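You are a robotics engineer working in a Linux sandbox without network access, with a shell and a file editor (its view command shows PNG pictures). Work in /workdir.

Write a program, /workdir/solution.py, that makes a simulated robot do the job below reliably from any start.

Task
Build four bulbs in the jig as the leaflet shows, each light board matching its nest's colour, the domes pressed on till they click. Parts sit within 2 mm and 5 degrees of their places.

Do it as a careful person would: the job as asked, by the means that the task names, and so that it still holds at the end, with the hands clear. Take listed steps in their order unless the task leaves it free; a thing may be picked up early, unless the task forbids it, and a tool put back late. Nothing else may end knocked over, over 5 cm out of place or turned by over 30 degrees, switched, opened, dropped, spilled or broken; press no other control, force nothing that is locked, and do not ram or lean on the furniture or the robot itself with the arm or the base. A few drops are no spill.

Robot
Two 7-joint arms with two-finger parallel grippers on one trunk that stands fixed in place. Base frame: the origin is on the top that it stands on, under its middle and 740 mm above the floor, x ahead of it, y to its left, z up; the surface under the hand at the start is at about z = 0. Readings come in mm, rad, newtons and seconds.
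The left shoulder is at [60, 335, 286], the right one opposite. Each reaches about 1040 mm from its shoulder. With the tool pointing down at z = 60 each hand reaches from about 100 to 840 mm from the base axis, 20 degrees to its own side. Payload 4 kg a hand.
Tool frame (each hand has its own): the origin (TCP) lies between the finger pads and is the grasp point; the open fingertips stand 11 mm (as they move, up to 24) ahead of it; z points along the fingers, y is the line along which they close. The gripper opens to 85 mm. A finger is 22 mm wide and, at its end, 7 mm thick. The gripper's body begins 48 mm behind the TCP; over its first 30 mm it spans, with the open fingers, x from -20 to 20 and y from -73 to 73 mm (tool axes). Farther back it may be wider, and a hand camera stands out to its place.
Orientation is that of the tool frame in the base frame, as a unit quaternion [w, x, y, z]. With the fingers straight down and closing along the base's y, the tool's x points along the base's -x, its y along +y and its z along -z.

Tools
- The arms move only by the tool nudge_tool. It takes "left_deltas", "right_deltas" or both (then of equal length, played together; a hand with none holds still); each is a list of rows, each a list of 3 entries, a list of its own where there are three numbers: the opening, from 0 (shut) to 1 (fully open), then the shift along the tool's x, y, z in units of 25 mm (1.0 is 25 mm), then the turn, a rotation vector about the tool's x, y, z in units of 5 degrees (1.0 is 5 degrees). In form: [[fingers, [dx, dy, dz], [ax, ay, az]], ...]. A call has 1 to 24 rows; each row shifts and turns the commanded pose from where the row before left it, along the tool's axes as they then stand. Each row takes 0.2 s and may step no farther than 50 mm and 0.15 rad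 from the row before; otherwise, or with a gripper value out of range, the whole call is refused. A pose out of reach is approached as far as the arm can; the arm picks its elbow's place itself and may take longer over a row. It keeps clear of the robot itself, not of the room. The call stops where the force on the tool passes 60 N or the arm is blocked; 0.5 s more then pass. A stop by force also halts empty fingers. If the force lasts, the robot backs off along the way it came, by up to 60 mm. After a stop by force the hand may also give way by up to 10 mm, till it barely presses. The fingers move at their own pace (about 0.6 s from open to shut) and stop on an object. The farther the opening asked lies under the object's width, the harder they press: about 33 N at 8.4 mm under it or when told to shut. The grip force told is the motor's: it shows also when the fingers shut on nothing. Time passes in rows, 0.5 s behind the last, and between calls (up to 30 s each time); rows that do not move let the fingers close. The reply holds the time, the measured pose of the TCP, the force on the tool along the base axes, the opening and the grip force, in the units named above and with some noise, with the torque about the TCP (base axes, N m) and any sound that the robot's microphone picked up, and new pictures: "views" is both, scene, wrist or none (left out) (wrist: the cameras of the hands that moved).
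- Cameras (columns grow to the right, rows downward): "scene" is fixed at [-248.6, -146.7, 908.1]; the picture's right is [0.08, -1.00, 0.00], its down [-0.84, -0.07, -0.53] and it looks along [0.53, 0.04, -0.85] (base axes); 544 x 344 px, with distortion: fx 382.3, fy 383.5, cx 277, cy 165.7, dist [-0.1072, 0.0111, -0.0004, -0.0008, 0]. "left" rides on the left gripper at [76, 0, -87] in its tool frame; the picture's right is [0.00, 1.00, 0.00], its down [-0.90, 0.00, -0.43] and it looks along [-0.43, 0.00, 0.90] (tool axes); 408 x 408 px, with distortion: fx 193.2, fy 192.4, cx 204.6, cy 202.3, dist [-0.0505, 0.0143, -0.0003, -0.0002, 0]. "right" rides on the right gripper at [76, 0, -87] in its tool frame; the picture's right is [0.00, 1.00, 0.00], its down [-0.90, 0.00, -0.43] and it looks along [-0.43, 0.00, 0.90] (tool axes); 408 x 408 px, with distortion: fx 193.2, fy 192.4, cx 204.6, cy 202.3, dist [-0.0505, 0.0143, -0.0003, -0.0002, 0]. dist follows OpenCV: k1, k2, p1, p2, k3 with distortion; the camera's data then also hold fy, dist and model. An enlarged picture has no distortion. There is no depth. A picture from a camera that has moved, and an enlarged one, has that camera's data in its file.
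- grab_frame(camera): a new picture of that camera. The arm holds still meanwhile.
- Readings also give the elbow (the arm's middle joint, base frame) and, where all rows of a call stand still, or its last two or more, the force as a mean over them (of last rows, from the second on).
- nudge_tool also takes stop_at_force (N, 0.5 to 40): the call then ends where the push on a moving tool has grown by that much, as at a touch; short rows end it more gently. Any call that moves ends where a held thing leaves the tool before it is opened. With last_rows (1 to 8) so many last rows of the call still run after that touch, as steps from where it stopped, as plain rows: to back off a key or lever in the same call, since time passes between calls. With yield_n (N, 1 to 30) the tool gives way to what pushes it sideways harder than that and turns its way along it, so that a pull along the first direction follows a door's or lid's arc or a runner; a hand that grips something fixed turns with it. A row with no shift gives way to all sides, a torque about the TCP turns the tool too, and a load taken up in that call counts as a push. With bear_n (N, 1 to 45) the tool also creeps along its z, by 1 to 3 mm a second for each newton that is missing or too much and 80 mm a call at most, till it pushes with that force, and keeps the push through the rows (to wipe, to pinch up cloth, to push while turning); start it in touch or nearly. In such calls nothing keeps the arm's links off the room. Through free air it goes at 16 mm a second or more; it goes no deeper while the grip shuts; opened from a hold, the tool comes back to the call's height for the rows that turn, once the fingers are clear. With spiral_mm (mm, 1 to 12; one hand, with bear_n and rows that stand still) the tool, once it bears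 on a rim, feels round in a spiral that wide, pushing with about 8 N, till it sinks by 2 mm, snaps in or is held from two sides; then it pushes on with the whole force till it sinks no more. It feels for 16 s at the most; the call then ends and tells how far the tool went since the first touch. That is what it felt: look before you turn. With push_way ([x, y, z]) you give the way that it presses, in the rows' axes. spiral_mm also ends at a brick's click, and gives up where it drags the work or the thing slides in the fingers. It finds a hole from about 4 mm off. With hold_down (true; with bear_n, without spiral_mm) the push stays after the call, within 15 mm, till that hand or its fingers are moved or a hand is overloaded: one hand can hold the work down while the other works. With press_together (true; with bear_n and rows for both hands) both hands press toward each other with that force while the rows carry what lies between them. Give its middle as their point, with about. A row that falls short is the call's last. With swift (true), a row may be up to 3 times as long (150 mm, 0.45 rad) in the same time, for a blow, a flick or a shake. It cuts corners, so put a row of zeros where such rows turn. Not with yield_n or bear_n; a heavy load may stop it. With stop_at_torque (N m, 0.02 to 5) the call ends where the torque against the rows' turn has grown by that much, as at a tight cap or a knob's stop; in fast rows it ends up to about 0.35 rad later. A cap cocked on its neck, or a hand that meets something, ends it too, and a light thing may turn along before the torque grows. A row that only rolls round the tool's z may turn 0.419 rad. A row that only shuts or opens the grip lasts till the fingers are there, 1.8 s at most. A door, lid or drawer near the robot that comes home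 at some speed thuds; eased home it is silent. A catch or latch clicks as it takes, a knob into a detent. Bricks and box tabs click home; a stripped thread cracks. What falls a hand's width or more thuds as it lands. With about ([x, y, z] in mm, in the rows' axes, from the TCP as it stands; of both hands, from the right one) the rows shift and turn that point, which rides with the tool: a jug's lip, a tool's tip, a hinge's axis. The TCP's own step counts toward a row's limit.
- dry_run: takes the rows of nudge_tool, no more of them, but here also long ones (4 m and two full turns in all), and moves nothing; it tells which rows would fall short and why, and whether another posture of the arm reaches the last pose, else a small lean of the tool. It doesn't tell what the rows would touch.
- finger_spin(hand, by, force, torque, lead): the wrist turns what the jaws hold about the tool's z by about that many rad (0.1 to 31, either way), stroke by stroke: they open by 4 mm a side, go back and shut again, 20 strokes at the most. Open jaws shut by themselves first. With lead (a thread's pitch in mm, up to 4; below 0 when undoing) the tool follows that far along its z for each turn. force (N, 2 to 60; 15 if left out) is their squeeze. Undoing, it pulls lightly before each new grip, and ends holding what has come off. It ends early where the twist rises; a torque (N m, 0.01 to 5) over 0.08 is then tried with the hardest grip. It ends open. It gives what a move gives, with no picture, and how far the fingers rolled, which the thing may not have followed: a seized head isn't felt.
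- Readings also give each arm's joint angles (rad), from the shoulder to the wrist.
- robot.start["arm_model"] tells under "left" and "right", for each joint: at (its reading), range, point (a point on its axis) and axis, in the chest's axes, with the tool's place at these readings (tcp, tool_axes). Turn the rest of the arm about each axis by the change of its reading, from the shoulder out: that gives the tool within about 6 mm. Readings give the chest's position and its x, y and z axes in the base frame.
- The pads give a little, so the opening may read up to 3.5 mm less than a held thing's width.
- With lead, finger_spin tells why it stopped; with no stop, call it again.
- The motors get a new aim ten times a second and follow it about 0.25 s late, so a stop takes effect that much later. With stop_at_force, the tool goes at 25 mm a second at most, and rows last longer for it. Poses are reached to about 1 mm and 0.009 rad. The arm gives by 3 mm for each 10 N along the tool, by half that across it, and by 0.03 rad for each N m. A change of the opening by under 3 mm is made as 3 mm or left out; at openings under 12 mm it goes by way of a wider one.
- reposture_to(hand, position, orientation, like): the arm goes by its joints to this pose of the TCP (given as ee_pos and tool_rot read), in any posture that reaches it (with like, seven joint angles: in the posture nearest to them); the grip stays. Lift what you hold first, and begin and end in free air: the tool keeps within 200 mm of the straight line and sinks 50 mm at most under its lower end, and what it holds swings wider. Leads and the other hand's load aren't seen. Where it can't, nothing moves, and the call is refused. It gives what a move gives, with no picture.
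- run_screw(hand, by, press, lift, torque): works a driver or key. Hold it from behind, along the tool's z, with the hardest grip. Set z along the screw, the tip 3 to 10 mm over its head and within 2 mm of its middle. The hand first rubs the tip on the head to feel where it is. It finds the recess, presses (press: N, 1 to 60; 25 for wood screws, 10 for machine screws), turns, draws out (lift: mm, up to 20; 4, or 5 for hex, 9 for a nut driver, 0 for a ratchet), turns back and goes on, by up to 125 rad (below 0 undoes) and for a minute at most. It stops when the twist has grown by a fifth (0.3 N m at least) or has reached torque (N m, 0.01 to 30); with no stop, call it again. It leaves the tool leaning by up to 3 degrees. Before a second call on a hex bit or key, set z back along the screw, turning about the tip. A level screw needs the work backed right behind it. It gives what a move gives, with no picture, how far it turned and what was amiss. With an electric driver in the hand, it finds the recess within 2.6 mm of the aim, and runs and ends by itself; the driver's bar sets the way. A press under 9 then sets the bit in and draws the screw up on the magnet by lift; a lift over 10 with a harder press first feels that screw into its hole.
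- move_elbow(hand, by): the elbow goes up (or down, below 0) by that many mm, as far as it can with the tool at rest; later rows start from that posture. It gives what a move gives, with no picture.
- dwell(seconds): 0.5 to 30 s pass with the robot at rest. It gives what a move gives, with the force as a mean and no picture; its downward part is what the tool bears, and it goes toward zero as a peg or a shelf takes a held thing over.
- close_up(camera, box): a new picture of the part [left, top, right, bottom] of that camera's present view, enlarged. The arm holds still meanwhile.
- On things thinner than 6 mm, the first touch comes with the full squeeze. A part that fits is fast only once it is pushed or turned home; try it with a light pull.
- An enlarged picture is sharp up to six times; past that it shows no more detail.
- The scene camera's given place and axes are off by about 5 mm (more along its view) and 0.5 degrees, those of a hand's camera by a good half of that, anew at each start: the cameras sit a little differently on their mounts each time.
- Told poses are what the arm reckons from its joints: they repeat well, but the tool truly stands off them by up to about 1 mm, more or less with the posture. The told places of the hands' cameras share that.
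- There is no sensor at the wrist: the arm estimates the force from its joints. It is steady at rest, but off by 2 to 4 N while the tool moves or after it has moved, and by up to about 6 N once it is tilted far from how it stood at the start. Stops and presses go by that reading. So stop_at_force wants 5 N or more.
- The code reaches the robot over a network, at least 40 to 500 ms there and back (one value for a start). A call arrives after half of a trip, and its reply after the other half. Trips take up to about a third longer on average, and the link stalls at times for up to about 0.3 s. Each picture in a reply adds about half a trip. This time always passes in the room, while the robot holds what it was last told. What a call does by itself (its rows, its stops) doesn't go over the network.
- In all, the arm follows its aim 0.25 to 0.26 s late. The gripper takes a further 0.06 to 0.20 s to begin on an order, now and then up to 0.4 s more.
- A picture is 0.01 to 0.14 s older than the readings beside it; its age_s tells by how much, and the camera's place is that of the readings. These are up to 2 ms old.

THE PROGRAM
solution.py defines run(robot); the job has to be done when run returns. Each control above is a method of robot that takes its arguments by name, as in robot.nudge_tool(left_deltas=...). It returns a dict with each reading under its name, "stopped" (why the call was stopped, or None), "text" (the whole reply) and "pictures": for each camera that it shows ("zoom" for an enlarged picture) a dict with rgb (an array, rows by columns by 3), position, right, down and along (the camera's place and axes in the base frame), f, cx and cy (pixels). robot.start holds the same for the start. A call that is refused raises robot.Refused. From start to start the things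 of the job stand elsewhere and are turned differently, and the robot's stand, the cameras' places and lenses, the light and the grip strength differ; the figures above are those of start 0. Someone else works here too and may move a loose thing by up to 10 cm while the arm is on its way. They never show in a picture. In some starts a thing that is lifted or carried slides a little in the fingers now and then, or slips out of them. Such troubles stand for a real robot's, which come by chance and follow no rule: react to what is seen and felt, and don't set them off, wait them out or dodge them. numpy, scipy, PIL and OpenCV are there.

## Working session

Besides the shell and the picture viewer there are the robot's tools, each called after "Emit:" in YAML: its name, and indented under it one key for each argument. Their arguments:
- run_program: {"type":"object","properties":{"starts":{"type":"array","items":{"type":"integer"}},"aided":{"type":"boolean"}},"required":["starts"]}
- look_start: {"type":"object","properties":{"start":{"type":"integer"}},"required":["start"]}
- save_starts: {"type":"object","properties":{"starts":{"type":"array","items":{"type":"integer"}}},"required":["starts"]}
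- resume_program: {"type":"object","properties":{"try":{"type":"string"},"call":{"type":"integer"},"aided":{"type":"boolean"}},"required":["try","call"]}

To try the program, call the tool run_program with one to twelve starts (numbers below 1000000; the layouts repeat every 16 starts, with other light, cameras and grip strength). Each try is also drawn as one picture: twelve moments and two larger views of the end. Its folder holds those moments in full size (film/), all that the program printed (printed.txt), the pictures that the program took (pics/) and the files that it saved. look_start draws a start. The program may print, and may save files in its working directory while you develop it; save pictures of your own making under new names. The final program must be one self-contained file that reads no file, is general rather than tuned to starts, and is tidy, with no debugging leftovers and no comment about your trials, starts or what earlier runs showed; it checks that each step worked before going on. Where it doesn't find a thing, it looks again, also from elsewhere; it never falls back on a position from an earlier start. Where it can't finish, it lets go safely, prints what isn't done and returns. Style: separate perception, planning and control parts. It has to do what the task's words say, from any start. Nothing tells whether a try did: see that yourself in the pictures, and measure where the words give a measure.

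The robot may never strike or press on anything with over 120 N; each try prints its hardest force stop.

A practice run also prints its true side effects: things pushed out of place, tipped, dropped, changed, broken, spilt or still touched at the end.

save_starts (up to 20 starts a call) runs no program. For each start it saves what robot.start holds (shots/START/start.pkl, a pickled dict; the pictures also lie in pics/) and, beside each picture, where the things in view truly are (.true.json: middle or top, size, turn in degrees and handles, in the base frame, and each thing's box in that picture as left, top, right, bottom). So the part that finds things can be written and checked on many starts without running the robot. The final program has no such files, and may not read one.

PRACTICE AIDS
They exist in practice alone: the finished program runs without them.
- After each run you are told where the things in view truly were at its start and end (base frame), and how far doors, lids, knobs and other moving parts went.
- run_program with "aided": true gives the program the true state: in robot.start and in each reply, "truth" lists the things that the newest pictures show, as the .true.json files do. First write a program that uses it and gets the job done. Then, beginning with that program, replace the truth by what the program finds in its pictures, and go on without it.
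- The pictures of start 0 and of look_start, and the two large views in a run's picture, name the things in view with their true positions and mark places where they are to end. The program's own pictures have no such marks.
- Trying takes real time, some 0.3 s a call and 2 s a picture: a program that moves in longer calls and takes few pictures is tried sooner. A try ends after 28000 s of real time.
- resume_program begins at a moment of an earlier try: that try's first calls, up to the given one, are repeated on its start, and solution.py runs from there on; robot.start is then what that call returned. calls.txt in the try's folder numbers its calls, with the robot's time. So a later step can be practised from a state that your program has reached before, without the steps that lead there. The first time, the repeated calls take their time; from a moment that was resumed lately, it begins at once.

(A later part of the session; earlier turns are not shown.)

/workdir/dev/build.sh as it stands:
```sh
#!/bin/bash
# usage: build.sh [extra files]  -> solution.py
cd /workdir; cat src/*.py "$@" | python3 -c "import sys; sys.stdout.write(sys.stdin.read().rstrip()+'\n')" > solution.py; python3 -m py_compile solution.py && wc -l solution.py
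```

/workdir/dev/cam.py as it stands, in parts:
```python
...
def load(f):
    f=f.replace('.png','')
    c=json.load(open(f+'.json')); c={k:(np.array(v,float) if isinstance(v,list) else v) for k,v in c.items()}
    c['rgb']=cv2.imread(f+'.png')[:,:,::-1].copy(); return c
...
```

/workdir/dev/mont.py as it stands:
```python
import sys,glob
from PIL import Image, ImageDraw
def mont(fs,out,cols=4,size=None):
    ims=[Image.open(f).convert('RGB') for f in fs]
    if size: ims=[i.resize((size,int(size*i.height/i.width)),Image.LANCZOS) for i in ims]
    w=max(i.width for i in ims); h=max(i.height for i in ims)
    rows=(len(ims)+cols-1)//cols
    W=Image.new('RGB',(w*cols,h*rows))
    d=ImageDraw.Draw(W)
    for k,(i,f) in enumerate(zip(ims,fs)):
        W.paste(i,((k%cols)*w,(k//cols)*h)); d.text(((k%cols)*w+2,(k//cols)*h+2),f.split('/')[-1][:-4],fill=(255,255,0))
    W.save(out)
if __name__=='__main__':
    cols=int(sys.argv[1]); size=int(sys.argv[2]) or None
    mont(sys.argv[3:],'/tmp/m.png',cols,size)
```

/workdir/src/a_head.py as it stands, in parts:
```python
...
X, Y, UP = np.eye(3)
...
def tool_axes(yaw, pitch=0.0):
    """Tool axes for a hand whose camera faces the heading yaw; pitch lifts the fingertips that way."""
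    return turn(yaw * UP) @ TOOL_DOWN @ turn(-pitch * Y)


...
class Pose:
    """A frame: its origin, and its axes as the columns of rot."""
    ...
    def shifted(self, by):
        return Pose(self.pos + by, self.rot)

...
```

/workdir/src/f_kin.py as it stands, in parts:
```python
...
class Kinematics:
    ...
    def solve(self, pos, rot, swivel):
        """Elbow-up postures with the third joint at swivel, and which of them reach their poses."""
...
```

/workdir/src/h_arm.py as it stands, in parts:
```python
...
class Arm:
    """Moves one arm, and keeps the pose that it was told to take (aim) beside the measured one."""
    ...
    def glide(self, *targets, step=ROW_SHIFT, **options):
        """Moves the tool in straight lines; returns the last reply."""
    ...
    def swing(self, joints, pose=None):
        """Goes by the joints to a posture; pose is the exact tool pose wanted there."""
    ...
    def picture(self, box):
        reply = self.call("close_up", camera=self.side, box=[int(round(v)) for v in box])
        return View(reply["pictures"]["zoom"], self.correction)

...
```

View /workdir/start0/pics/000_scene.png

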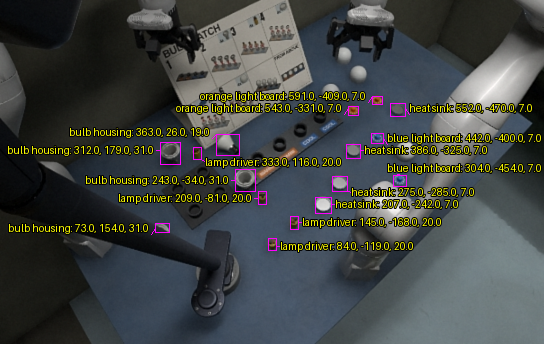

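```bash
cd /workdir && cat dev/cam.py && ls runs/007_start3 runs/007_start3/pics shots/0 shots/0/pics && cat runs/007_start3/printed.txt | head -30 && python3 dev/mont.py 4 400 runs/007_start3/pics/*zoom.png && cat shots/0/pics/*scene.true.json | head -c 1500
```

```text
import numpy as np,json,cv2
def load(f):
    f=f.replace('.png','')
    c=json.load(open(f+'.json')); c={k:(np.array(v,float) if isinstance(v,list) else v) for k,v in c.items()}
    c['rgb']=cv2.imread(f+'.png')[:,:,::-1].copy(); return c
def ray(c,u,v):
    x,y=(u-c['cx'])/c['f'],(v-c['cy'])/c.get('fy',c['f'])
    if 'dist' in c:
        x,y=cv2.undistortPoints(np.array([[[x,y]]]),np.eye(3),c['dist'])[0,0]
    return x*c['right']+y*c['down']+c['along']
def onplane(c,u,v,ax,val):
    d=ray(c,u,v); return c['position']+d*(val-c['position'][ax])/d[ax]
def tri(obs):
    A=np.zeros((3,3));b=np.zeros(3)
    for c,u,v in obs:
        d=ray(c,u,v); d/=np.linalg.norm(d); M=np.eye(3)-np.outer(d,d); A+=M; b+=M@c['position']
    return np.linalg.solve(A,b)
runs/007_start3:
calls.txt
film
film.png
pics
printed.txt
solution.py

runs/007_start3/pics:
000_left.json
000_left.png
000_right.json
000_right.png
000_scene.json
000_scene.png
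007_zoom.json
007_zoom.png
008_zoom.json
008_zoom.png
010_zoom.json
010_zoom.png
011_zoom.json
011_zoom.png
014_zoom.json
014_zoom.png
015_zoom.json
015_zoom.png
018_zoom.json
018_zoom.png
019_zoom.json
019_zoom.png
022_zoom.json
022_zoom.png
025_zoom.json
025_zoom.png
028_zoom.json
028_zoom.png
031_zoom.json
031_zoom.png

shots/0:
pics
start.pkl

shots/0/pics:
000_left.json
000_left.png
000_left.true.json
000_right.json
000_right.png
000_right.true.json
000_scene.json
000_scene.png
000_scene.true.json
[374.76830333 126.6294557  690.07323843] [375.07451179 126.4430645  690.07371436]
left [-0.07  0.   -0.06 -0.01 -0.    0.   -0.  ] 3.8 0.94
right [ 0.04  0.    0.05 -0.   -0.01  0.    0.01] 5.5 1.56
right [ 0.01  0.01  0.02 -0.01 -0.01  0.01  0.  ] 4.5 0.7
right [-0.16  0.   -0.16 -0.   -0.01  0.    0.  ] 5.5 1.0
right [-0.01  0.   -0.02 -0.    0.01  0.01 -0.01] 3.9 0.62
right [ 0.02 -0.    0.02  0.   -0.    0.    0.01] 5.3 0.89
right [-0.03  0.   -0.04  0.    0.02 -0.01 -0.02] 6.9 1.62
right [ 0.01 -0.    0.01  0.   -0.   -0.    0.  ] 6.3 1.53
right [ 0.01 -0.    0.02  0.   -0.02 -0.    0.02] 13.0 3.84
{"time_s": 0.0, "things": [{"name": "bulb housing", "centre": [363.0, 26.0, 19.0], "size": [52.0, 52.0, 62.0], "yaw": -38.0, "tilt": 74, "foot_top_z": [-23.0, 61.0], "box": [216, 134, 239, 155]}, {"name": "lamp driver", "centre": [145.0, -168.0, 20.0], "size": [20.0, 20.0, 40.0], "yaw": -166.0, "tilt": 0, "foot_top_z": [0.0, 40.0], "box": [290, 216, 298, 229]}, {"name": "heat sink", "centre": [207.0, -242.0, 7.0], "size": [40.0, 40.0, 14.0], "yaw": 104.0, "tilt": 0, "foot_top_z": [0.0, 14.0], "box": [315, 197, 331, 213]}, {"name": "orange light board", "centre": [543.0, -331.0, 7.0], "size": [34.0, 34.0, 13.0], "yaw": 112.0, "tilt": 0, "foot_top_z": [0.0, 13.0], "box": [348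, 106, 358, 115]}, {"name": "bulb housing", "centre": [243.0, -34.0, 31.0], "size": [52.0, 52.0, 62.0], "yaw": 42.0, "tilt": 0, "foot_top_z": [0.0, 62.0], "box": [235, 169, 255, 191]}, {"name": "lamp driver", "centre": [84.0, -119.0, 20.0], "size": [20.0, 20.0, 40.0], "yaw": 6.0, "tilt": 0, "foot_top_z": [0.0, 40.0], "box": [268, 238, 276, 250]}, {"name": "heat sink", "centre": [275.0, -285.0, 7.0], "size": [40.0, 40.0, 14.0], "yaw": -92.0, "tilt": 0, "foot_top_z": [0.0, 14.0], "box": [332, 176, 347, 191]}, {"name": "orange light board", "centre": [591.0, -409.0, 7.0], "size": [34.0, 34.0, 13.0], "yaw": -157.0, "tilt": 0, "foot_top_z": [0.0, 13.0], "box": [372, 96, 382, 104]}, {"name": "bulb housing", "centre": [73.0, 154.0, 31.0], "size": [52.0, 52.0, 62.0], "yaw": 31.0, "tilt": 0, "foot_top_z": [0.0, 62.0
```

View /tmp/m.png

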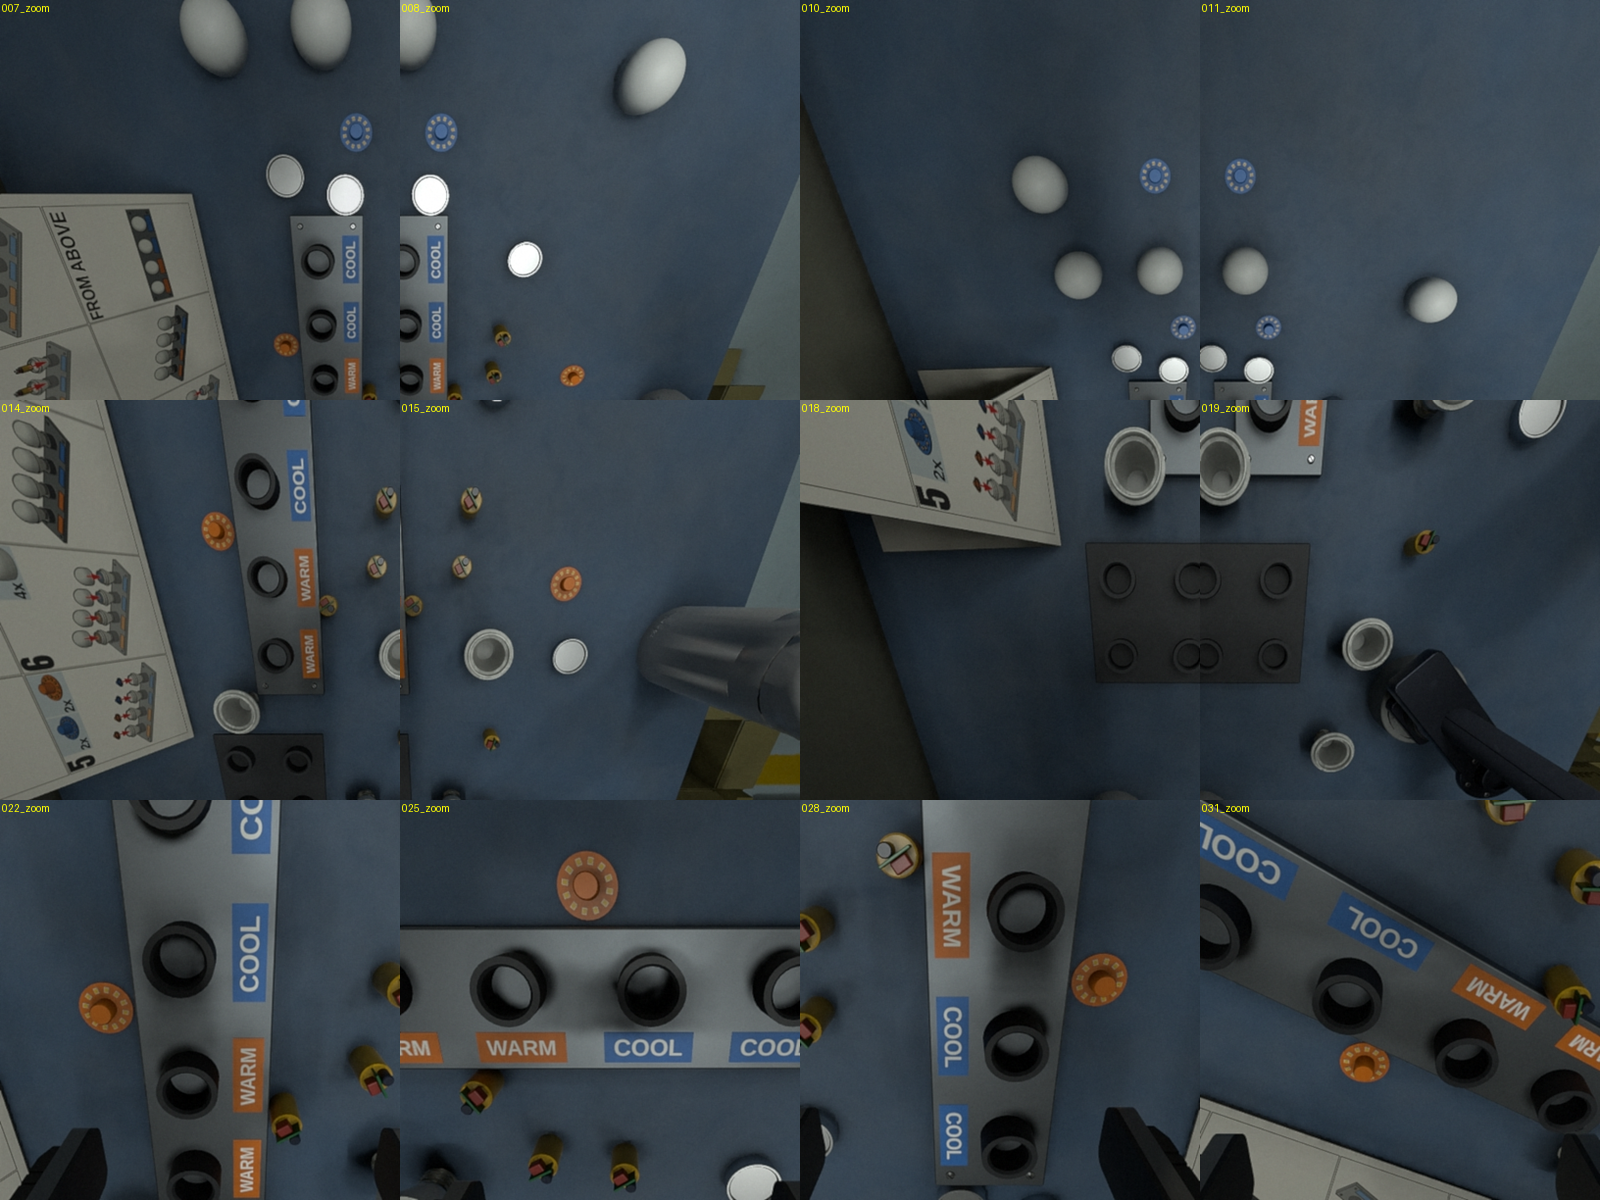

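```bash
cd /workdir && cat > dev/x_survey.py <<'EOF'


def run(robot):
    import pickle
    rd=dict(robot.start)
    L,R=Arm(robot,'left',rd),Arm(robot,'right',rd)
    truth=[robot.start.get('truth')]
    def sw(a,q,p=None):
        try: a.swing(q,p)
        except Setback as e: print('FAIL',e)
    for a in (L,R):
        a.glide(a.aim.shifted(60*UP))
    sw(L,L.rest)
    def go(p,yaw,pitch=0):
        pose=Pose(np.array(p,float),tool_axes(np.radians(yaw),np.radians(pitch)))
        q,ok=R.kinematics.solve(pose.pos[None],pose.rot[None],0.0)
        if not ok[0]: print('noik',p,q)
        sw(R,q[0],pose)
    for p in [(450,-250,330),(630,-380,330),(240,-110,330),(170,130,330)]:
        go(p,135)
        for box in ([0,0,228,228],[180,0,408,228]):
            R.picture(box); truth.append(rd.get('truth'))
    pickle.dump(truth,open('truth.pkl','wb'))
EOF
dev/build.sh dev/x_survey.py
```

```text
656 solution.py
```

Emit:
run_program:
  starts: [16,17,18,20,21,23,24,25]
  aided: true

```text
start 16: the program ran to its end; ended at 30 s after 15 calls; force stops 0; side effects: none; picture: runs/008_start16/film.png
truly, at the start (base frame, mm): bulb housing middle [363.0, 26.0, 19.0], turned -38.0 degrees; lamp driver middle [145.0, -168.0, 20.0], turned -166.0 degrees; heat sink middle [207.0, -242.0, 7.0], turned 104.0 degrees; orange light board middle [543.0, -331.0, 7.0], turned 112.0 degrees; bulb housing middle [243.0, -34.0, 31.0], turned 42.0 degrees; lamp driver middle [84.0, -119.0, 20.0], turned 6.0 degrees; heat sink middle [275.0, -285.0, 7.0], turned -92.0 degrees; orange light board middle [591.0, -409.0, 7.0], turned -157.0 degrees; bulb housing middle [73.0, 154.0, 31.0], turned 31.0 degrees; lamp driver middle [209.0, -81.0, 20.0], turned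 100.0 degrees; heat sink middle [386.0, -325.0, 7.0], turned -152.0 degrees; blue light board middle [304.0, -454.0, 7.0], turned -91.0 degrees; bulb housing middle [312.0, 179.0, 31.0], turned -57.0 degrees; lamp driver middle [333.0, 116.0, 20.0], turned 39.0 degrees; heat sink middle [552.0, -470.0, 7.0], turned -141.0 degrees; blue light board middle [442.0, -400.0, 7.0], turned -29.0 degrees
truly, at the end (base frame, mm): bulb housing middle [363.0, 26.0, 19.0], turned -38.0 degrees; lamp driver middle [145.0, -168.0, 20.0], turned -166.0 degrees; heat sink middle [207.0, -242.0, 7.0], turned 104.0 degrees; orange light board middle [543.0, -331.0, 7.0], turned 112.0 degrees; bulb housing middle [243.0, -34.0, 31.0], turned 42.0 degrees; lamp driver middle [84.0, -119.0, 20.0], turned 6.0 degrees; heat sink middle [275.0, -285.0, 7.0], turned -92.0 degrees; bulb housing middle [73.0, 154.0, 31.0], turned 31.0 degrees; lamp driver middle [209.0, -81.0, 20.0], turned 100.0 degrees; heat sink middle [386.0, -325.0, 7.0], turned -152.0 degrees; bulb housing middle [312.0, 179.0, 31.0], turned -57.0 degrees; lamp driver middle [333.0, 116.0, 20.0], turned 39.0 degrees; bulb dome middle [771.0, -303.0, 22.0], turned 64.0 degrees; bulb dome middle [595.0, -260.0, 22.0], turned -162.0 degrees; bulb dome middle [685.0, -351.0, 22.0], turned -134.0 degrees; housing carrier middle [216.0, 88.0, 12.0], turned -45.0 degrees

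start 17: the program ran to its end; ended at 25 s after 15 calls; force stops 0; side effects: none; picture: runs/008_start17/film.png
truly, at the start (base frame, mm): bulb housing middle [138.0, -246.0, 31.0], turned -35.0 degrees; lamp driver middle [93.0, -203.0, 20.0], turned 90.0 degrees; heat sink middle [323.0, 182.0, 7.0], turned -110.0 degrees; orange light board middle [584.0, -226.0, 7.0], turned -175.0 degrees; bulb housing middle [427.0, -69.0, 19.0], turned -80.0 degrees; lamp driver middle [272.0, -179.0, 20.0], turned 123.0 degrees; heat sink middle [111.0, -26.0, 7.0], turned -63.0 degrees; orange light board middle [795.0, -320.0, 7.0], turned 109.0 degrees; bulb housing middle [158.0, 178.0, 18.0], turned -164.0 degrees; lamp driver middle [188.0, -109.0, 20.0], turned 53.0 degrees; heat sink middle [348.0, -198.0, 7.0], turned -29.0 degrees; blue light board middle [247.0, -344.0, 7.0], turned 178.0 degrees; bulb housing middle [376.0, 67.0, 31.0], turned -22.0 degrees; lamp driver middle [279.0, -252.0, 20.0], turned -165.0 degrees; heat sink middle [365.0, -367.0, 7.0], turned 22.0 degrees; blue light board middle [545.0, -174.0, 7.0], turned -135.0 degrees
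truly, at the end (base frame, mm): bulb housing middle [138.0, -246.0, 31.0], turned -35.0 degrees; lamp driver middle [93.0, -203.0, 20.0], turned 90.0 degrees; heat sink middle [323.0, 182.0, 7.0], turned -110.0 degrees; orange light board middle [584.0, -226.0, 7.0], turned -175.0 degrees; bulb housing middle [427.0, -69.0, 19.0], turned -80.0 degrees; lamp driver middle [272.0, -179.0, 20.0], turned 123.0 degrees; heat sink middle [111.0, -26.0, 7.0], turned -63.0 degrees; bulb housing middle [158.0, 178.0, 18.0], turned -164.0 degrees; lamp driver middle [188.0, -109.0, 20.0], turned 53.0 degrees; heat sink middle [348.0, -198.0, 7.0], turned -29.0 degrees; blue light board middle [247.0, -344.0, 7.0], turned 178.0 degrees; bulb housing middle [376.0, 67.0, 31.0], turned -22.0 degrees; lamp driver middle [279.0, -252.0, 20.0], turned -165.0 degrees; blue light board middle [545.0, -174.0, 7.0], turned -135.0 degrees; bulb dome middle [591.0, -498.0, 22.0], turned 27.0 degrees; bulb dome middle [438.0, -473.0, 22.0], turned 20.0 degrees

start 18: the program ran to its end; ended at 32 s after 15 calls; force stops 0; side effects: none; picture: runs/008_start18/film.png
truly, at the start (base frame, mm): bulb housing middle [380.0, 261.0, 31.0], turned -56.0 degrees; lamp driver middle [246.0, -30.0, 20.0], turned 63.0 degrees; heat sink middle [201.0, -315.0, 7.0], turned -42.0 degrees; orange light board middle [676.0, -371.0, 7.0], turned -169.0 degrees; bulb housing middle [436.0, -88.0, 31.0], turned -114.0 degrees; lamp driver middle [73.0, -51.0, 20.0], turned 162.0 degrees; heat sink middle [245.0, -170.0, 7.0], turned -62.0 degrees; orange light board middle [394.0, -347.0, 7.0], turned -96.0 degrees; bulb housing middle [298.0, 6.0, 31.0], turned -23.0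 degrees; lamp driver middle [286.0, -134.0, 20.0], turned -12.0 degrees; heat sink middle [128.0, -217.0, 7.0], turned -150.0 degrees; blue light board middle [738.0, -494.0, 7.0], turned 32.0 degrees; bulb housing middle [192.0, 263.0, 31.0], turned -101.0 degrees; lamp driver middle [497.0, -155.0, 20.0], turned 59.0 degrees; heat sink middle [295.0, -290.0, 7.0], turned -107.0 degrees; blue light board middle [651.0, -540.0, 7.0], turned -42.0 degrees
truly, at the end (base frame, mm): bulb housing middle [380.0, 261.0, 31.0], turned -56.0 degrees; lamp driver middle [246.0, -30.0, 20.0], turned 63.0 degrees; heat sink middle [201.0, -315.0, 7.0], turned -42.0 degrees; orange light board middle [676.0, -371.0, 7.0], turned -169.0 degrees; bulb housing middle [436.0, -88.0, 31.0], turned -114.0 degrees; lamp driver middle [73.0, -51.0, 20.0], turned 162.0 degrees; heat sink middle [245.0, -170.0, 7.0], turned -62.0 degrees; bulb housing middle [298.0, 6.0, 31.0], turned -23.0 degrees; lamp driver middle [286.0, -134.0, 20.0], turned -12.0 degrees; heat sink middle [128.0, -217.0, 7.0], turned -150.0 degrees; bulb housing middle [192.0, 263.0, 31.0], turned -101.0 degrees; lamp driver middle [497.0, -155.0, 20.0], turned 59.0 degrees; heat sink middle [295.0, -290.0, 7.0], turned -107.0 degrees; blue light board middle [651.0, -540.0, 7.0], turned -42.0 degrees; bulb dome middle [353.0, -235.0, 22.0], turned -149.0 degrees; bulb dome middle [535.0, -493.0, 22.0], turned 0.0 degrees

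start 20: the program ran to its end; ended at 30 s after 15 calls; force stops 0; side effects: none; picture: runs/008_start20/film.png
truly, at the start (base frame, mm): bulb housing middle [183.0, -193.0, 31.0], turned 147.0 degrees; lamp driver middle [78.0, -117.0, 20.0], turned -140.0 degrees; heat sink middle [270.0, -212.0, 7.0], turned 172.0 degrees; orange light board middle [610.0, -340.0, 7.0], turned 114.0 degrees; bulb housing middle [243.0, -19.0, 21.0], turned 30.0 degrees; lamp driver middle [120.0, 200.0, 20.0], turned -118.0 degrees; heat sink middle [213.0, -115.0, 7.0], turned -57.0 degrees; orange light board middle [548.0, -536.0, 7.0], turned 60.0 degrees; bulb housing middle [363.0, 197.0, 31.0], turned -76.0 degrees; lamp driver middle [159.0, -30.0, 20.0], turned 78.0 degrees; heat sink middle [316.0, -295.0, 7.0], turned 4.0 degrees; blue light board middle [685.0, -370.0, 7.0], turned 30.0 degrees; bulb housing middle [287.0, 274.0, 31.0], turned 158.0 degrees; lamp driver middle [338.0, -194.0, 20.0], turned -22.0 degrees; heat sink middle [525.0, -448.0, 7.0], turned 147.0 degrees; blue light board middle [730.0, -229.0, 7.0], turned -7.0 degrees
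truly, at the end (base frame, mm): bulb housing middle [183.0, -193.0, 31.0], turned 147.0 degrees; lamp driver middle [78.0, -117.0, 20.0], turned -140.0 degrees; heat sink middle [270.0, -212.0, 7.0], turned 172.0 degrees; orange light board middle [610.0, -340.0, 7.0], turned 114.0 degrees; bulb housing middle [243.0, -19.0, 21.0], turned 30.0 degrees; lamp driver middle [120.0, 200.0, 20.0], turned -118.0 degrees; heat sink middle [213.0, -115.0, 7.0], turned -57.0 degrees; orange light board middle [548.0, -536.0, 7.0], turned 60.0 degrees; bulb housing middle [363.0, 197.0, 31.0], turned -76.0 degrees; lamp driver middle [159.0, -30.0, 20.0], turned 78.0 degrees; heat sink middle [316.0, -295.0, 7.0], turned 4.0 degrees; blue light board middle [685.0, -370.0, 7.0], turned 30.0 degrees; bulb housing middle [287.0, 274.0, 31.0], turned 158.0 degrees; lamp driver middle [338.0, -194.0, 20.0], turned -22.0 degrees; heat sink middle [525.0, -448.0, 7.0], turned 147.0 degrees; blue light board middle [730.0, -229.0, 7.0], turned -7.0 degrees

start 21: the program ran to its end; ended at 27 s after 15 calls; force stops 0; side effects: none; picture: runs/008_start21/film.png
truly, at the start (base frame, mm): bulb housing middle [147.0, 89.0, 37.0], turned -43.0 degrees; lamp driver middle [208.0, -125.0, 20.0], turned -53.0 degrees; heat sink middle [316.0, -236.0, 7.0], turned -174.0 degrees; orange light board middle [535.0, -314.0, 7.0], turned -42.0 degrees; bulb housing middle [387.0, -37.0, 31.0], turned -83.0 degrees; lamp driver middle [388.0, -221.0, 20.0], turned -75.0 degrees; heat sink middle [157.0, -64.0, 7.0], turned -6.0 degrees; orange light board middle [581.0, -234.0, 7.0], turned -139.0 degrees; bulb housing middle [278.0, 154.0, 31.0], turned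 -55.0 degrees; heat sink middle [208.0, -224.0, 7.0], turned -11.0 degrees; blue light board middle [726.0, -217.0, 7.0], turned 148.0 degrees; bulb housing middle [317.0, 51.0, 31.0], turned 135.0 degrees; lamp driver middle [54.0, 54.0, 20.0], turned -146.0 degrees; heat sink middle [493.0, -430.0, 7.0], turned 109.0 degrees; blue light board middle [217.0, -343.0, 7.0], turned 109.0 degrees; bulb dome middle [458.0, -108.0, 22.0], turned 96.0 degrees
truly, at the end (base frame, mm): bulb housing middle [147.0, 89.0, 37.0], turned -43.0 degrees; lamp driver middle [208.0, -125.0, 20.0], turned -53.0 degrees; heat sink middle [316.0, -236.0, 7.0], turned -174.0 degrees; orange light board middle [535.0, -314.0, 7.0], turned -42.0 degrees; bulb housing middle [387.0, -37.0, 31.0], turned -83.0 degrees; lamp driver middle [388.0, -221.0, 20.0], turned -75.0 degrees; heat sink middle [157.0, -64.0, 7.0], turned -6.0 degrees; orange light board middle [581.0, -234.0, 7.0], turned -139.0 degrees; bulb housing middle [278.0, 154.0, 31.0], turned -55.0 degrees; lamp driver middle [116.0, 175.0, 20.0], turned 30.0 degrees; heat sink middle [208.0, -224.0, 7.0], turned -11.0 degrees; blue light board middle [726.0, -217.0, 7.0], turned 148.0 degrees; bulb housing middle [317.0, 51.0, 31.0], turned 135.0 degrees; lamp driver middle [54.0, 54.0, 20.0], turned -146.0 degrees; heat sink middle [493.0, -430.0, 7.0], turned 109.0 degrees; blue light board middle [217.0, -343.0, 7.0], turned 109.0 degrees

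start 23: the program ran to its end; ended at 25 s after 15 calls; force stops 0; side effects: none; picture: runs/008_start23/film.png
truly, at the start (base frame, mm): bulb housing middle [359.0, 204.0, 31.0], turned 101.0 degrees; heat sink middle [136.0, -19.0, 7.0], turned -21.0 degrees; orange light board middle [735.0, -210.0, 7.0], turned -39.0 degrees; bulb housing middle [274.0, 12.0, 31.0], turned 104.0 degrees; lamp driver middle [167.0, -179.0, 20.0], turned -54.0 degrees; heat sink middle [613.0, -310.0, 7.0], turned -86.0 degrees; orange light board middle [531.0, -409.0, 7.0], turned -119.0 degrees; bulb housing middle [357.0, -26.0, 31.0], turned 72.0 degrees; lamp driver middle [209.0, -193.0, 20.0], turned 124.0 degrees; heat sink middle [247.0, -308.0, 7.0], turned 78.0 degrees; blue light board middle [719.0, -422.0, 7.0], turned -169.0 degrees; bulb housing middle [260.0, -127.0, 31.0], turned 17.0 degrees; lamp driver middle [89.0, 179.0, 20.0], turned -169.0 degrees; heat sink middle [560.0, -201.0, 7.0], turned -106.0 degrees; blue light board middle [615.0, -395.0, 7.0], turned 49.0 degrees; bulb dome middle [356.0, -274.0, 22.0], turned -176.0 degrees
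truly, at the end (base frame, mm): bulb housing middle [359.0, 204.0, 31.0], turned 101.0 degrees; lamp driver middle [6.0, 99.0, 20.0], turned 58.0 degrees; heat sink middle [136.0, -19.0, 7.0], turned -21.0 degrees; orange light board middle [735.0, -210.0, 7.0], turned -39.0 degrees; bulb housing middle [274.0, 12.0, 31.0], turned 104.0 degrees; lamp driver middle [167.0, -179.0, 20.0], turned -54.0 degrees; heat sink middle [613.0, -310.0, 7.0], turned -86.0 degrees; orange light board middle [531.0, -409.0, 7.0], turned -119.0 degrees; bulb housing middle [357.0, -26.0, 31.0], turned 72.0 degrees; lamp driver middle [209.0, -193.0, 20.0], turned 124.0 degrees; heat sink middle [247.0, -308.0, 7.0], turned 78.0 degrees; blue light board middle [719.0, -422.0, 7.0], turned -169.0 degrees; bulb housing middle [260.0, -127.0, 31.0], turned 17.0 degrees; lamp driver middle [89.0, 179.0, 20.0], turned -169.0 degrees; heat sink middle [560.0, -201.0, 7.0], turned -106.0 degrees; blue light board middle [615.0, -395.0, 7.0], turned 49.0 degrees

start 24: the program ran to its end; ended at 26 s after 15 calls; force stops 0; side effects: none; picture: runs/008_start24/film.png
truly, at the start (base frame, mm): bulb housing middle [269.0, -175.0, 31.0], turned 136.0 degrees; lamp driver middle [58.0, 87.0, 20.0], turned -105.0 degrees; heat sink middle [328.0, 26.0, 7.0], turned -125.0 degrees; orange light board middle [493.0, -157.0, 7.0], turned -136.0 degrees; bulb housing middle [142.0, 190.0, 31.0], turned 130.0 degrees; lamp driver middle [281.0, -6.0, 20.0], turned -47.0 degrees; heat sink middle [134.0, -80.0, 7.0], turned 176.0 degrees; orange light board middle [221.0, -334.0, 7.0], turned -62.0 degrees; bulb housing middle [347.0, 220.0, 31.0], turned 2.0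 degrees; lamp driver middle [485.0, -86.0, 20.0], turned -101.0 degrees; heat sink middle [497.0, -363.0, 7.0], turned 125.0 degrees; blue light board middle [663.0, -254.0, 7.0], turned 103.0 degrees; bulb housing middle [272.0, 88.0, 37.0], turned 66.0 degrees; lamp driver middle [152.0, -293.0, 20.0], turned 159.0 degrees; heat sink middle [499.0, -474.0, 7.0], turned -17.0 degrees; blue light board middle [665.0, -520.0, 7.0], turned -85.0 degrees
truly, at the end (base frame, mm): bulb housing middle [269.0, -175.0, 31.0], turned 136.0 degrees; lamp driver middle [58.0, 87.0, 20.0], turned -105.0 degrees; heat sink middle [328.0, 26.0, 7.0], turned -125.0 degrees; orange light board middle [493.0, -157.0, 7.0], turned -136.0 degrees; bulb housing middle [142.0, 190.0, 31.0], turned 130.0 degrees; lamp driver middle [281.0, -6.0, 20.0], turned -47.0 degrees; heat sink middle [134.0, -80.0, 7.0], turned 176.0 degrees; orange light board middle [221.0, -334.0, 7.0], turned -62.0 degrees; bulb housing middle [347.0, 220.0, 31.0], turned 2.0 degrees; lamp driver middle [485.0, -86.0, 20.0], turned -101.0 degrees; heat sink middle [497.0, -363.0, 7.0], turned 125.0 degrees; blue light board middle [663.0, -254.0, 7.0], turned 103.0 degrees; bulb housing middle [272.0, 88.0, 37.0], turned 66.0 degrees; lamp driver middle [152.0, -293.0, 20.0], turned 159.0 degrees; heat sink middle [499.0, -474.0, 7.0], turned -17.0 degrees; blue light board middle [665.0, -520.0, 7.0], turned -85.0 degrees

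start 25: the program ran to its end; ended at 26 s after 15 calls; force stops 0; side effects: none; picture: runs/008_start25/film.png
truly, at the start (base frame, mm): bulb housing middle [81.0, 146.0, 31.0], turned 123.0 degrees; lamp driver middle [130.0, -215.0, 20.0], turned -17.0 degrees; heat sink middle [255.0, -403.0, 7.0], turned -112.0 degrees; orange light board middle [590.0, -289.0, 7.0], turned 44.0 degrees; bulb housing middle [220.0, -118.0, 31.0], turned -129.0 degrees; lamp driver middle [27.0, -134.0, 20.0], turned 176.0 degrees; heat sink middle [514.0, -164.0, 7.0], turned -48.0 degrees; orange light board middle [478.0, -580.0, 7.0], turned -149.0 degrees; bulb housing middle [345.0, 229.0, 31.0], turned 15.0 degrees; lamp driver middle [371.0, -197.0, 20.0], turned 143.0 degrees; heat sink middle [504.0, -497.0, 7.0], turned 169.0 degrees; blue light board middle [580.0, -422.0, 7.0], turned -91.0 degrees; bulb housing middle [393.0, -46.0, 18.0], turned -137.0 degrees; lamp driver middle [78.0, -56.0, 20.0], turned 21.0 degrees; heat sink middle [269.0, -283.0, 7.0], turned -132.0 degrees; blue light board middle [759.0, -324.0, 7.0], turned 177.0 degrees
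truly, at the end (base frame, mm): bulb housing middle [81.0, 146.0, 31.0], turned 123.0 degrees; lamp driver middle [130.0, -215.0, 20.0], turned -17.0 degrees; heat sink middle [255.0, -403.0, 7.0], turned -112.0 degrees; orange light board middle [590.0, -289.0, 7.0], turned 44.0 degrees; bulb housing middle [220.0, -118.0, 31.0], turned -129.0 degrees; lamp driver middle [27.0, -134.0, 20.0], turned 176.0 degrees; heat sink middle [514.0, -164.0, 7.0], turned -48.0 degrees; orange light board middle [478.0, -580.0, 7.0], turned -149.0 degrees; bulb housing middle [345.0, 229.0, 31.0], turned 15.0 degrees; lamp driver middle [371.0, -197.0, 20.0], turned 143.0 degrees; heat sink middle [504.0, -497.0, 7.0], turned 169.0 degrees; blue light board middle [580.0, -422.0, 7.0], turned -91.0 degrees; bulb housing middle [393.0, -46.0, 18.0], turned -137.0 degrees; lamp driver middle [78.0, -56.0, 20.0], turned 21.0 degrees; heat sink middle [269.0, -283.0, 7.0], turned -132.0 degrees; blue light board middle [759.0, -324.0, 7.0], turned 177.0 degrees
```

Emit:
run_program:
  starts: [26,27,28,29,30,31]
  aided: true

```text
start 26: the program ran to its end; ended at 27 s after 15 calls; force stops 0; side effects: none; picture: runs/009_start26/film.png
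truly, at the start (base frame, mm): bulb housing middle [190.0, 27.0, 37.0], turned -66.0 degrees; heat sink middle [312.0, -364.0, 7.0], turned 76.0 degrees; orange light board middle [438.0, -335.0, 7.0], turned 64.0 degrees; bulb housing middle [213.0, -88.0, 31.0], turned -44.0 degrees; lamp driver middle [60.0, -61.0, 20.0], turned 78.0 degrees; heat sink middle [401.0, -273.0, 7.0], turned 139.0 degrees; orange light board middle [602.0, -271.0, 7.0], turned 38.0 degrees; bulb housing middle [132.0, 194.0, 31.0], turned -55.0 degrees; lamp driver middle [277.0, -7.0, 20.0], turned -102.0 degrees; heat sink middle [136.0, -150.0, 7.0], turned 95.0 degrees; blue light board middle [781.0, -455.0, 7.0], turned -55.0 degrees; bulb housing middle [371.0, -42.0, 31.0], turned 169.0 degrees; lamp driver middle [160.0, -247.0, 20.0], turned -77.0 degrees; heat sink middle [349.0, -223.0, 7.0], turned -107.0 degrees; blue light board middle [711.0, -257.0, 7.0], turned -88.0 degrees; bulb dome middle [600.0, -465.0, 22.0], turned -154.0 degrees
truly, at the end (base frame, mm): bulb housing middle [190.0, 27.0, 37.0], turned -66.0 degrees; lamp driver middle [395.0, 253.0, 20.0], turned 12.0 degrees; heat sink middle [312.0, -364.0, 7.0], turned 76.0 degrees; orange light board middle [438.0, -335.0, 7.0], turned 64.0 degrees; bulb housing middle [213.0, -88.0, 31.0], turned -44.0 degrees; lamp driver middle [60.0, -61.0, 20.0], turned 78.0 degrees; heat sink middle [401.0, -273.0, 7.0], turned 139.0 degrees; orange light board middle [602.0, -271.0, 7.0], turned 38.0 degrees; bulb housing middle [132.0, 194.0, 31.0], turned -55.0 degrees; lamp driver middle [277.0, -7.0, 20.0], turned -102.0 degrees; heat sink middle [136.0, -150.0, 7.0], turned 95.0 degrees; blue light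 board middle [781.0, -455.0, 7.0], turned -55.0 degrees; bulb housing middle [371.0, -42.0, 31.0], turned 169.0 degrees; lamp driver middle [160.0, -247.0, 20.0], turned -77.0 degrees; heat sink middle [349.0, -223.0, 7.0], turned -107.0 degrees; blue light board middle [711.0, -257.0, 7.0], turned -88.0 degrees

start 27: the program ran to its end; ended at 30 s after 15 calls; force stops 0; side effects: none; picture: runs/009_start27/film.png
truly, at the start (base frame, mm): bulb housing middle [-20.0, 145.0, 18.0], turned -66.0 degrees; heat sink middle [275.0, -241.0, 7.0], turned -117.0 degrees; orange light board middle [515.0, -220.0, 7.0], turned -159.0 degrees; bulb housing middle [175.0, -343.0, 31.0], turned 65.0 degrees; lamp driver middle [124.0, -74.0, 20.0], turned -42.0 degrees; heat sink middle [350.0, -335.0, 7.0], turned 37.0 degrees; orange light board middle [657.0, -475.0, 7.0], turned -105.0 degrees; bulb housing middle [251.0, 25.0, 31.0], turned -148.0 degrees; lamp driver middle [347.0, -72.0, 20.0], turned 41.0 degrees; heat sink middle [321.0, -515.0, 7.0], turned 32.0 degrees; blue light board middle [398.0, -601.0, 7.0], turned -139.0 degrees; bulb housing middle [285.0, 199.0, 31.0], turned 143.0 degrees; lamp driver middle [205.0, -193.0, 20.0], turned -124.0 degrees; heat sink middle [569.0, -425.0, 7.0], turned -48.0 degrees; blue light board middle [435.0, -394.0, 7.0], turned 64.0 degrees; bulb dome middle [745.0, -174.0, 22.0], turned 173.0 degrees
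truly, at the end (base frame, mm): bulb housing middle [-20.0, 145.0, 18.0], turned -66.0 degrees; lamp driver middle [-50.0, -145.0, 20.0], turned -28.0 degrees; heat sink middle [275.0, -241.0, 7.0], turned -117.0 degrees; orange light board middle [515.0, -220.0, 7.0], turned -159.0 degrees; bulb housing middle [175.0, -343.0, 31.0], turned 65.0 degrees; lamp driver middle [124.0, -74.0, 20.0], turned -42.0 degrees; heat sink middle [350.0, -335.0, 7.0], turned 37.0 degrees; orange light board middle [657.0, -475.0, 7.0], turned -105.0 degrees; bulb housing middle [251.0, 25.0, 31.0], turned -148.0 degrees; lamp driver middle [347.0, -72.0, 20.0], turned 41.0 degrees; heat sink middle [321.0, -515.0, 7.0], turned 32.0 degrees; blue light board middle [398.0, -601.0, 7.0], turned -139.0 degrees; bulb housing middle [285.0, 199.0, 31.0], turned 143.0 degrees; lamp driver middle [205.0, -193.0, 20.0], turned -124.0 degrees; heat sink middle [569.0, -425.0, 7.0], turned -48.0 degrees; blue light board middle [435.0, -394.0, 7.0], turned 64.0 degrees

start 28: the program ran to its end; ended at 25 s after 15 calls; force stops 0; side effects: none; picture: runs/009_start28/film.png
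truly, at the start (base frame, mm): bulb housing middle [180.0, 52.0, 37.0], turned -46.0 degrees; lamp driver middle [271.0, 297.0, 20.0], turned -7.0 degrees; heat sink middle [399.0, -268.0, 7.0], turned -42.0 degrees; orange light board middle [385.0, -436.0, 7.0], turned 99.0 degrees; bulb housing middle [169.0, -115.0, 31.0], turned -143.0 degrees; lamp driver middle [111.0, 189.0, 20.0], turned 3.0 degrees; heat sink middle [523.0, -174.0, 7.0], turned 48.0 degrees; orange light board middle [653.0, -553.0, 7.0], turned -86.0 degrees; bulb housing middle [63.0, 121.0, 31.0], turned 117.0 degrees; lamp driver middle [97.0, -69.0, 20.0], turned -95.0 degrees; heat sink middle [233.0, -216.0, 7.0], turned -147.0 degrees; blue light board middle [750.0, -194.0, 7.0], turned 26.0 degrees; bulb housing middle [465.0, -91.0, 31.0], turned -149.0 degrees; lamp driver middle [409.0, -60.0, 20.0], turned 96.0 degrees; heat sink middle [311.0, -149.0, 7.0], turned -151.0 degrees; blue light board middle [669.0, -241.0, 7.0], turned -54.0 degrees
truly, at the end (base frame, mm): bulb housing middle [180.0, 52.0, 37.0], turned -46.0 degrees; lamp driver middle [271.0, 297.0, 20.0], turned -7.0 degrees; heat sink middle [399.0, -268.0, 7.0], turned -42.0 degrees; bulb housing middle [169.0, -115.0, 31.0], turned -143.0 degrees; lamp driver middle [111.0, 189.0, 20.0], turned 3.0 degrees; heat sink middle [523.0, -174.0, 7.0], turned 48.0 degrees; bulb housing middle [63.0, 121.0, 31.0], turned 117.0 degrees; lamp driver middle [97.0, -69.0, 20.0], turned -95.0 degrees; heat sink middle [233.0, -216.0, 7.0], turned -147.0 degrees; blue light board middle [750.0, -194.0, 7.0], turned 26.0 degrees; bulb housing middle [465.0, -91.0, 31.0], turned -149.0 degrees; lamp driver middle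 [409.0, -60.0, 20.0], turned 96.0 degrees; heat sink middle [311.0, -149.0, 7.0], turned -151.0 degrees; blue light board middle [669.0, -241.0, 7.0], turned -54.0 degrees; bulb dome middle [644.0, -408.0, 22.0], turned -17.0 degrees; bulb dome middle [581.0, -308.0, 22.0], turned 109.0 degrees

start 29: the program ran to its end; ended at 22 s after 15 calls; force stops 0; side effects: none; picture: runs/009_start29/film.png
truly, at the start (base frame, mm): bulb housing middle [215.0, -305.0, 31.0], turned 127.0 degrees; lamp driver middle [105.0, 109.0, 20.0], turned 23.0 degrees; heat sink middle [386.0, -45.0, 7.0], turned 66.0 degrees; orange light board middle [750.0, -295.0, 7.0], turned 55.0 degrees; bulb housing middle [264.0, 6.0, 37.0], turned -12.0 degrees; lamp driver middle [392.0, 175.0, 20.0], turned -96.0 degrees; heat sink middle [534.0, -183.0, 7.0], turned -61.0 degrees; orange light board middle [670.0, -292.0, 7.0], turned -49.0 degrees; bulb housing middle [269.0, 104.0, 37.0], turned 134.0 degrees; lamp driver middle [303.0, -184.0, 20.0], turned -141.0 degrees; heat sink middle [569.0, -323.0, 7.0], turned -7.0 degrees; blue light board middle [369.0, -219.0, 7.0], turned 66.0 degrees; bulb housing middle [147.0, -169.0, 31.0], turned -51.0 degrees; lamp driver middle [218.0, -133.0, 20.0], turned -109.0 degrees; heat sink middle [327.0, -306.0, 7.0], turned -51.0 degrees; blue light board middle [687.0, -373.0, 7.0], turned 92.0 degrees
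truly, at the end (base frame, mm): bulb housing middle [215.0, -305.0, 31.0], turned 127.0 degrees; lamp driver middle [105.0, 109.0, 20.0], turned 23.0 degrees; heat sink middle [386.0, -45.0, 7.0], turned 66.0 degrees; orange light board middle [750.0, -295.0, 7.0], turned 55.0 degrees; bulb housing middle [264.0, 6.0, 37.0], turned -12.0 degrees; lamp driver middle [392.0, 175.0, 20.0], turned -96.0 degrees; heat sink middle [534.0, -183.0, 7.0], turned -61.0 degrees; orange light board middle [670.0, -292.0, 7.0], turned -49.0 degrees; bulb housing middle [269.0, 104.0, 37.0], turned 134.0 degrees; lamp driver middle [303.0, -184.0, 20.0], turned -141.0 degrees; heat sink middle [569.0, -323.0, 7.0], turned -7.0 degrees; blue light board middle [369.0, -219.0, 7.0], turned 66.0 degrees; bulb housing middle [147.0, -169.0, 31.0], turned -51.0 degrees; lamp driver middle [218.0, -133.0, 20.0], turned -109.0 degrees; heat sink middle [327.0, -306.0, 7.0], turned -51.0 degrees; blue light board middle [687.0, -373.0, 7.0], turned 92.0 degrees

start 30: the program ran to its end; ended at 20 s after 15 calls; force stops 0; side effects: none; picture: runs/009_start30/film.png
truly, at the start (base frame, mm): bulb housing middle [397.0, -86.0, 19.0], turned -28.0 degrees; lamp driver middle [288.0, -195.0, 20.0], turned -152.0 degrees; heat sink middle [329.0, -479.0, 7.0], turned 69.0 degrees; orange light board middle [354.0, -334.0, 7.0], turned 113.0 degrees; bulb housing middle [217.0, -75.0, 31.0], turned -60.0 degrees; lamp driver middle [298.0, -43.0, 20.0], turned 6.0 degrees; heat sink middle [544.0, -366.0, 7.0], turned -88.0 degrees; orange light board middle [638.0, -320.0, 7.0], turned 57.0 degrees; bulb housing middle [288.0, 209.0, 31.0], turned 132.0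 degrees; lamp driver middle [239.0, -164.0, 20.0], turned 149.0 degrees; heat sink middle [480.0, -181.0, 7.0], turned -149.0 degrees; blue light board middle [487.0, -451.0, 7.0], turned 144.0 degrees; bulb housing middle [59.0, -156.0, 31.0], turned 118.0 degrees; lamp driver middle [106.0, 173.0, 20.0], turned -34.0 degrees; heat sink middle [279.0, -267.0, 7.0], turned 45.0 degrees; blue light board middle [548.0, -264.0, 7.0], turned 148.0 degrees
truly, at the end (base frame, mm): bulb housing middle [397.0, -86.0, 19.0], turned -28.0 degrees; lamp driver middle [288.0, -195.0, 20.0], turned -152.0 degrees; heat sink middle [329.0, -479.0, 7.0], turned 69.0 degrees; orange light board middle [354.0, -334.0, 7.0], turned 113.0 degrees; bulb housing middle [217.0, -75.0, 31.0], turned -60.0 degrees; lamp driver middle [298.0, -43.0, 20.0], turned 6.0 degrees; heat sink middle [544.0, -366.0, 7.0], turned -88.0 degrees; orange light board middle [638.0, -320.0, 7.0], turned 57.0 degrees; bulb housing middle [288.0, 209.0, 31.0], turned 132.0 degrees; lamp driver middle [239.0, -164.0, 20.0], turned 149.0 degrees; heat sink middle [480.0, -181.0, 7.0], turned -149.0 degrees; blue light board middle [487.0, -451.0, 7.0], turned 144.0 degrees; bulb housing middle [59.0, -156.0, 31.0], turned 118.0 degrees; lamp driver middle [106.0, 173.0, 20.0], turned -34.0 degrees; heat sink middle [279.0, -267.0, 7.0], turned 45.0 degrees; blue light board middle [548.0, -264.0, 7.0], turned 148.0 degrees

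start 31: the program ran to its end; ended at 26 s after 15 calls; force stops 0; side effects: none; picture: runs/009_start31/film.png
truly, at the start (base frame, mm): bulb housing middle [369.0, -38.0, 31.0], turned -103.0 degrees; lamp driver middle [162.0, -239.0, 20.0], turned -62.0 degrees; heat sink middle [212.0, -197.0, 7.0], turned 166.0 degrees; orange light board middle [688.0, -429.0, 7.0], turned -177.0 degrees; bulb housing middle [479.0, -122.0, 31.0], turned -78.0 degrees; lamp driver middle [98.0, -16.0, 20.0], turned -90.0 degrees; heat sink middle [275.0, -356.0, 7.0], turned 84.0 degrees; orange light board middle [672.0, -326.0, 7.0], turned 172.0 degrees; bulb housing middle [283.0, 219.0, 31.0], turned -23.0 degrees; lamp driver middle [124.0, -111.0, 20.0], turned 100.0 degrees; heat sink middle [547.0, -172.0, 7.0], turned 156.0 degrees; blue light board middle [299.0, -247.0, 7.0], turned 15.0 degrees; bulb housing middle [225.0, -84.0, 31.0], turned -44.0 degrees; lamp driver middle [360.0, -220.0, 20.0], turned -11.0 degrees; heat sink middle [541.0, -557.0, 7.0], turned 65.0 degrees; blue light board middle [851.0, -239.0, 7.0], turned -61.0 degrees
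truly, at the end (base frame, mm): bulb housing middle [369.0, -38.0, 31.0], turned -103.0 degrees; lamp driver middle [162.0, -239.0, 20.0], turned -62.0 degrees; heat sink middle [212.0, -197.0, 7.0], turned 166.0 degrees; bulb housing middle [479.0, -122.0, 31.0], turned -78.0 degrees; lamp driver middle [98.0, -16.0, 20.0], turned -90.0 degrees; heat sink middle [275.0, -356.0, 7.0], turned 84.0 degrees; orange light board middle [672.0, -326.0, 7.0], turned 172.0 degrees; bulb housing middle [283.0, 219.0, 31.0], turned -23.0 degrees; lamp driver middle [124.0, -111.0, 20.0], turned 100.0 degrees; heat sink middle [547.0, -172.0, 7.0], turned 156.0 degrees; blue light board middle [299.0, -247.0, 7.0], turned 15.0 degrees; bulb housing middle [225.0, -84.0, 31.0], turned -44.0 degrees; lamp driver middle [360.0, -220.0, 20.0], turned -11.0 degrees; blue light board middle [851.0, -239.0, 7.0], turned -61.0 degrees; bulb dome middle [421.0, -366.0, 22.0], turned 44.0 degrees; bulb dome middle [580.0, -269.0, 22.0], turned -113.0 degrees
```

```bash
cd /workdir && cat > dev/truth.py <<'EOF'
import pickle,glob,json,numpy as np
def things(t):
    if t is None: return []
    if isinstance(t,dict):
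        if 'things' in t: return t['things']
        return [x for v in t.values() for x in things(v)]
    return [x for v in t for x in ([v] if isinstance(v,dict) and 'name' in v else things(v))]
def layout(n):
    n%=16; all_=[]
    for f in glob.glob(f'/workdir/shots/{n}/pics/*.true.json'): all_+=things(json.load(open(f)))
    for f in glob.glob(f'/workdir/runs/00[89]_start{n+16}/truth.pkl'): all_+=things(pickle.load(open(f,'rb')))
    out=[]
    for t in all_:
        if not any(o['name']==t['name'] and np.linalg.norm(np.subtract(o['centre'],t['centre']))<8 for o in out): out.append(t)
    return out
if __name__=='__main__':
    import collections
    for n in range(16):
        L=layout(n); print(n,dict(collections.Counter(t['name'].split()[-1] for t in L)))
    for n in (0,1,2,5,15):
        for t in layout(n):
            if t['name'].split()[-1] not in('housing','driver','sink','board','dome'): print(n,{k:v for k,v in t.items() if k!='box'})
EOF
python3 dev/truth.py; python3 -c "
import pickle;t=pickle.load(open('/workdir/runs/008_start16/truth.pkl','rb'));print(str(t[1])[:600])"
```

```text
0 {'housing': 4, 'driver': 4, 'sink': 4, 'board': 4}
1 {'housing': 4, 'driver': 4, 'sink': 4, 'board': 4}
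2 {'housing': 4, 'driver': 4, 'sink': 4, 'board': 4}
3 {'housing': 4, 'driver': 4, 'sink': 4, 'board': 4}
4 {'housing': 4, 'driver': 4, 'sink': 4, 'board': 4}
5 {'housing': 4, 'driver': 4, 'sink': 4, 'board': 4, 'dome': 1}
6 {'housing': 4, 'driver': 4, 'sink': 4, 'board': 4}
7 {'housing': 4, 'sink': 4, 'board': 4, 'driver': 4, 'dome': 1}
8 {'housing': 4, 'driver': 4, 'sink': 4, 'board': 4}
9 {'housing': 4, 'driver': 4, 'sink': 4, 'board': 4}
10 {'housing': 4, 'driver': 4, 'sink': 4, 'board': 4, 'dome': 1}
11 {'housing': 4, 'sink': 4, 'board': 4, 'driver': 4, 'dome': 1}
12 {'housing': 4, 'driver': 4, 'sink': 4, 'board': 4}
13 {'housing': 4, 'driver': 4, 'sink': 4, 'board': 4}
14 {'housing': 4, 'driver': 4, 'sink': 4, 'board': 4}
15 {'housing': 4, 'driver': 4, 'sink': 4, 'board': 4}
[{'name': 'bulb housing', 'centre': [363.0, 26.0, 19.0], 'size': [52.0, 52.0, 62.0], 'yaw': -38.0, 'tilt': 74, 'foot_top_z': [-23.0, 61.0]}, {'name': 'lamp driver', 'centre': [145.0, -168.0, 20.0], 'size': [20.0, 20.0, 40.0], 'yaw': -166.0, 'tilt': 0, 'foot_top_z': [0.0, 40.0]}, {'name': 'heat sink', 'centre': [207.0, -242.0, 7.0], 'size': [40.0, 40.0, 14.0], 'yaw': 104.0, 'tilt': 0, 'foot_top_z': [0.0, 14.0]}, {'name': 'orange light board', 'centre': [543.0, -331.0, 7.0], 'size': [34.0, 34.0, 13.0], 'yaw': 112.0, 'tilt': 0, 'foot_top_z': [0.0, 13.0]}, {'name': 'bulb housing', 'centre': [243.0
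```

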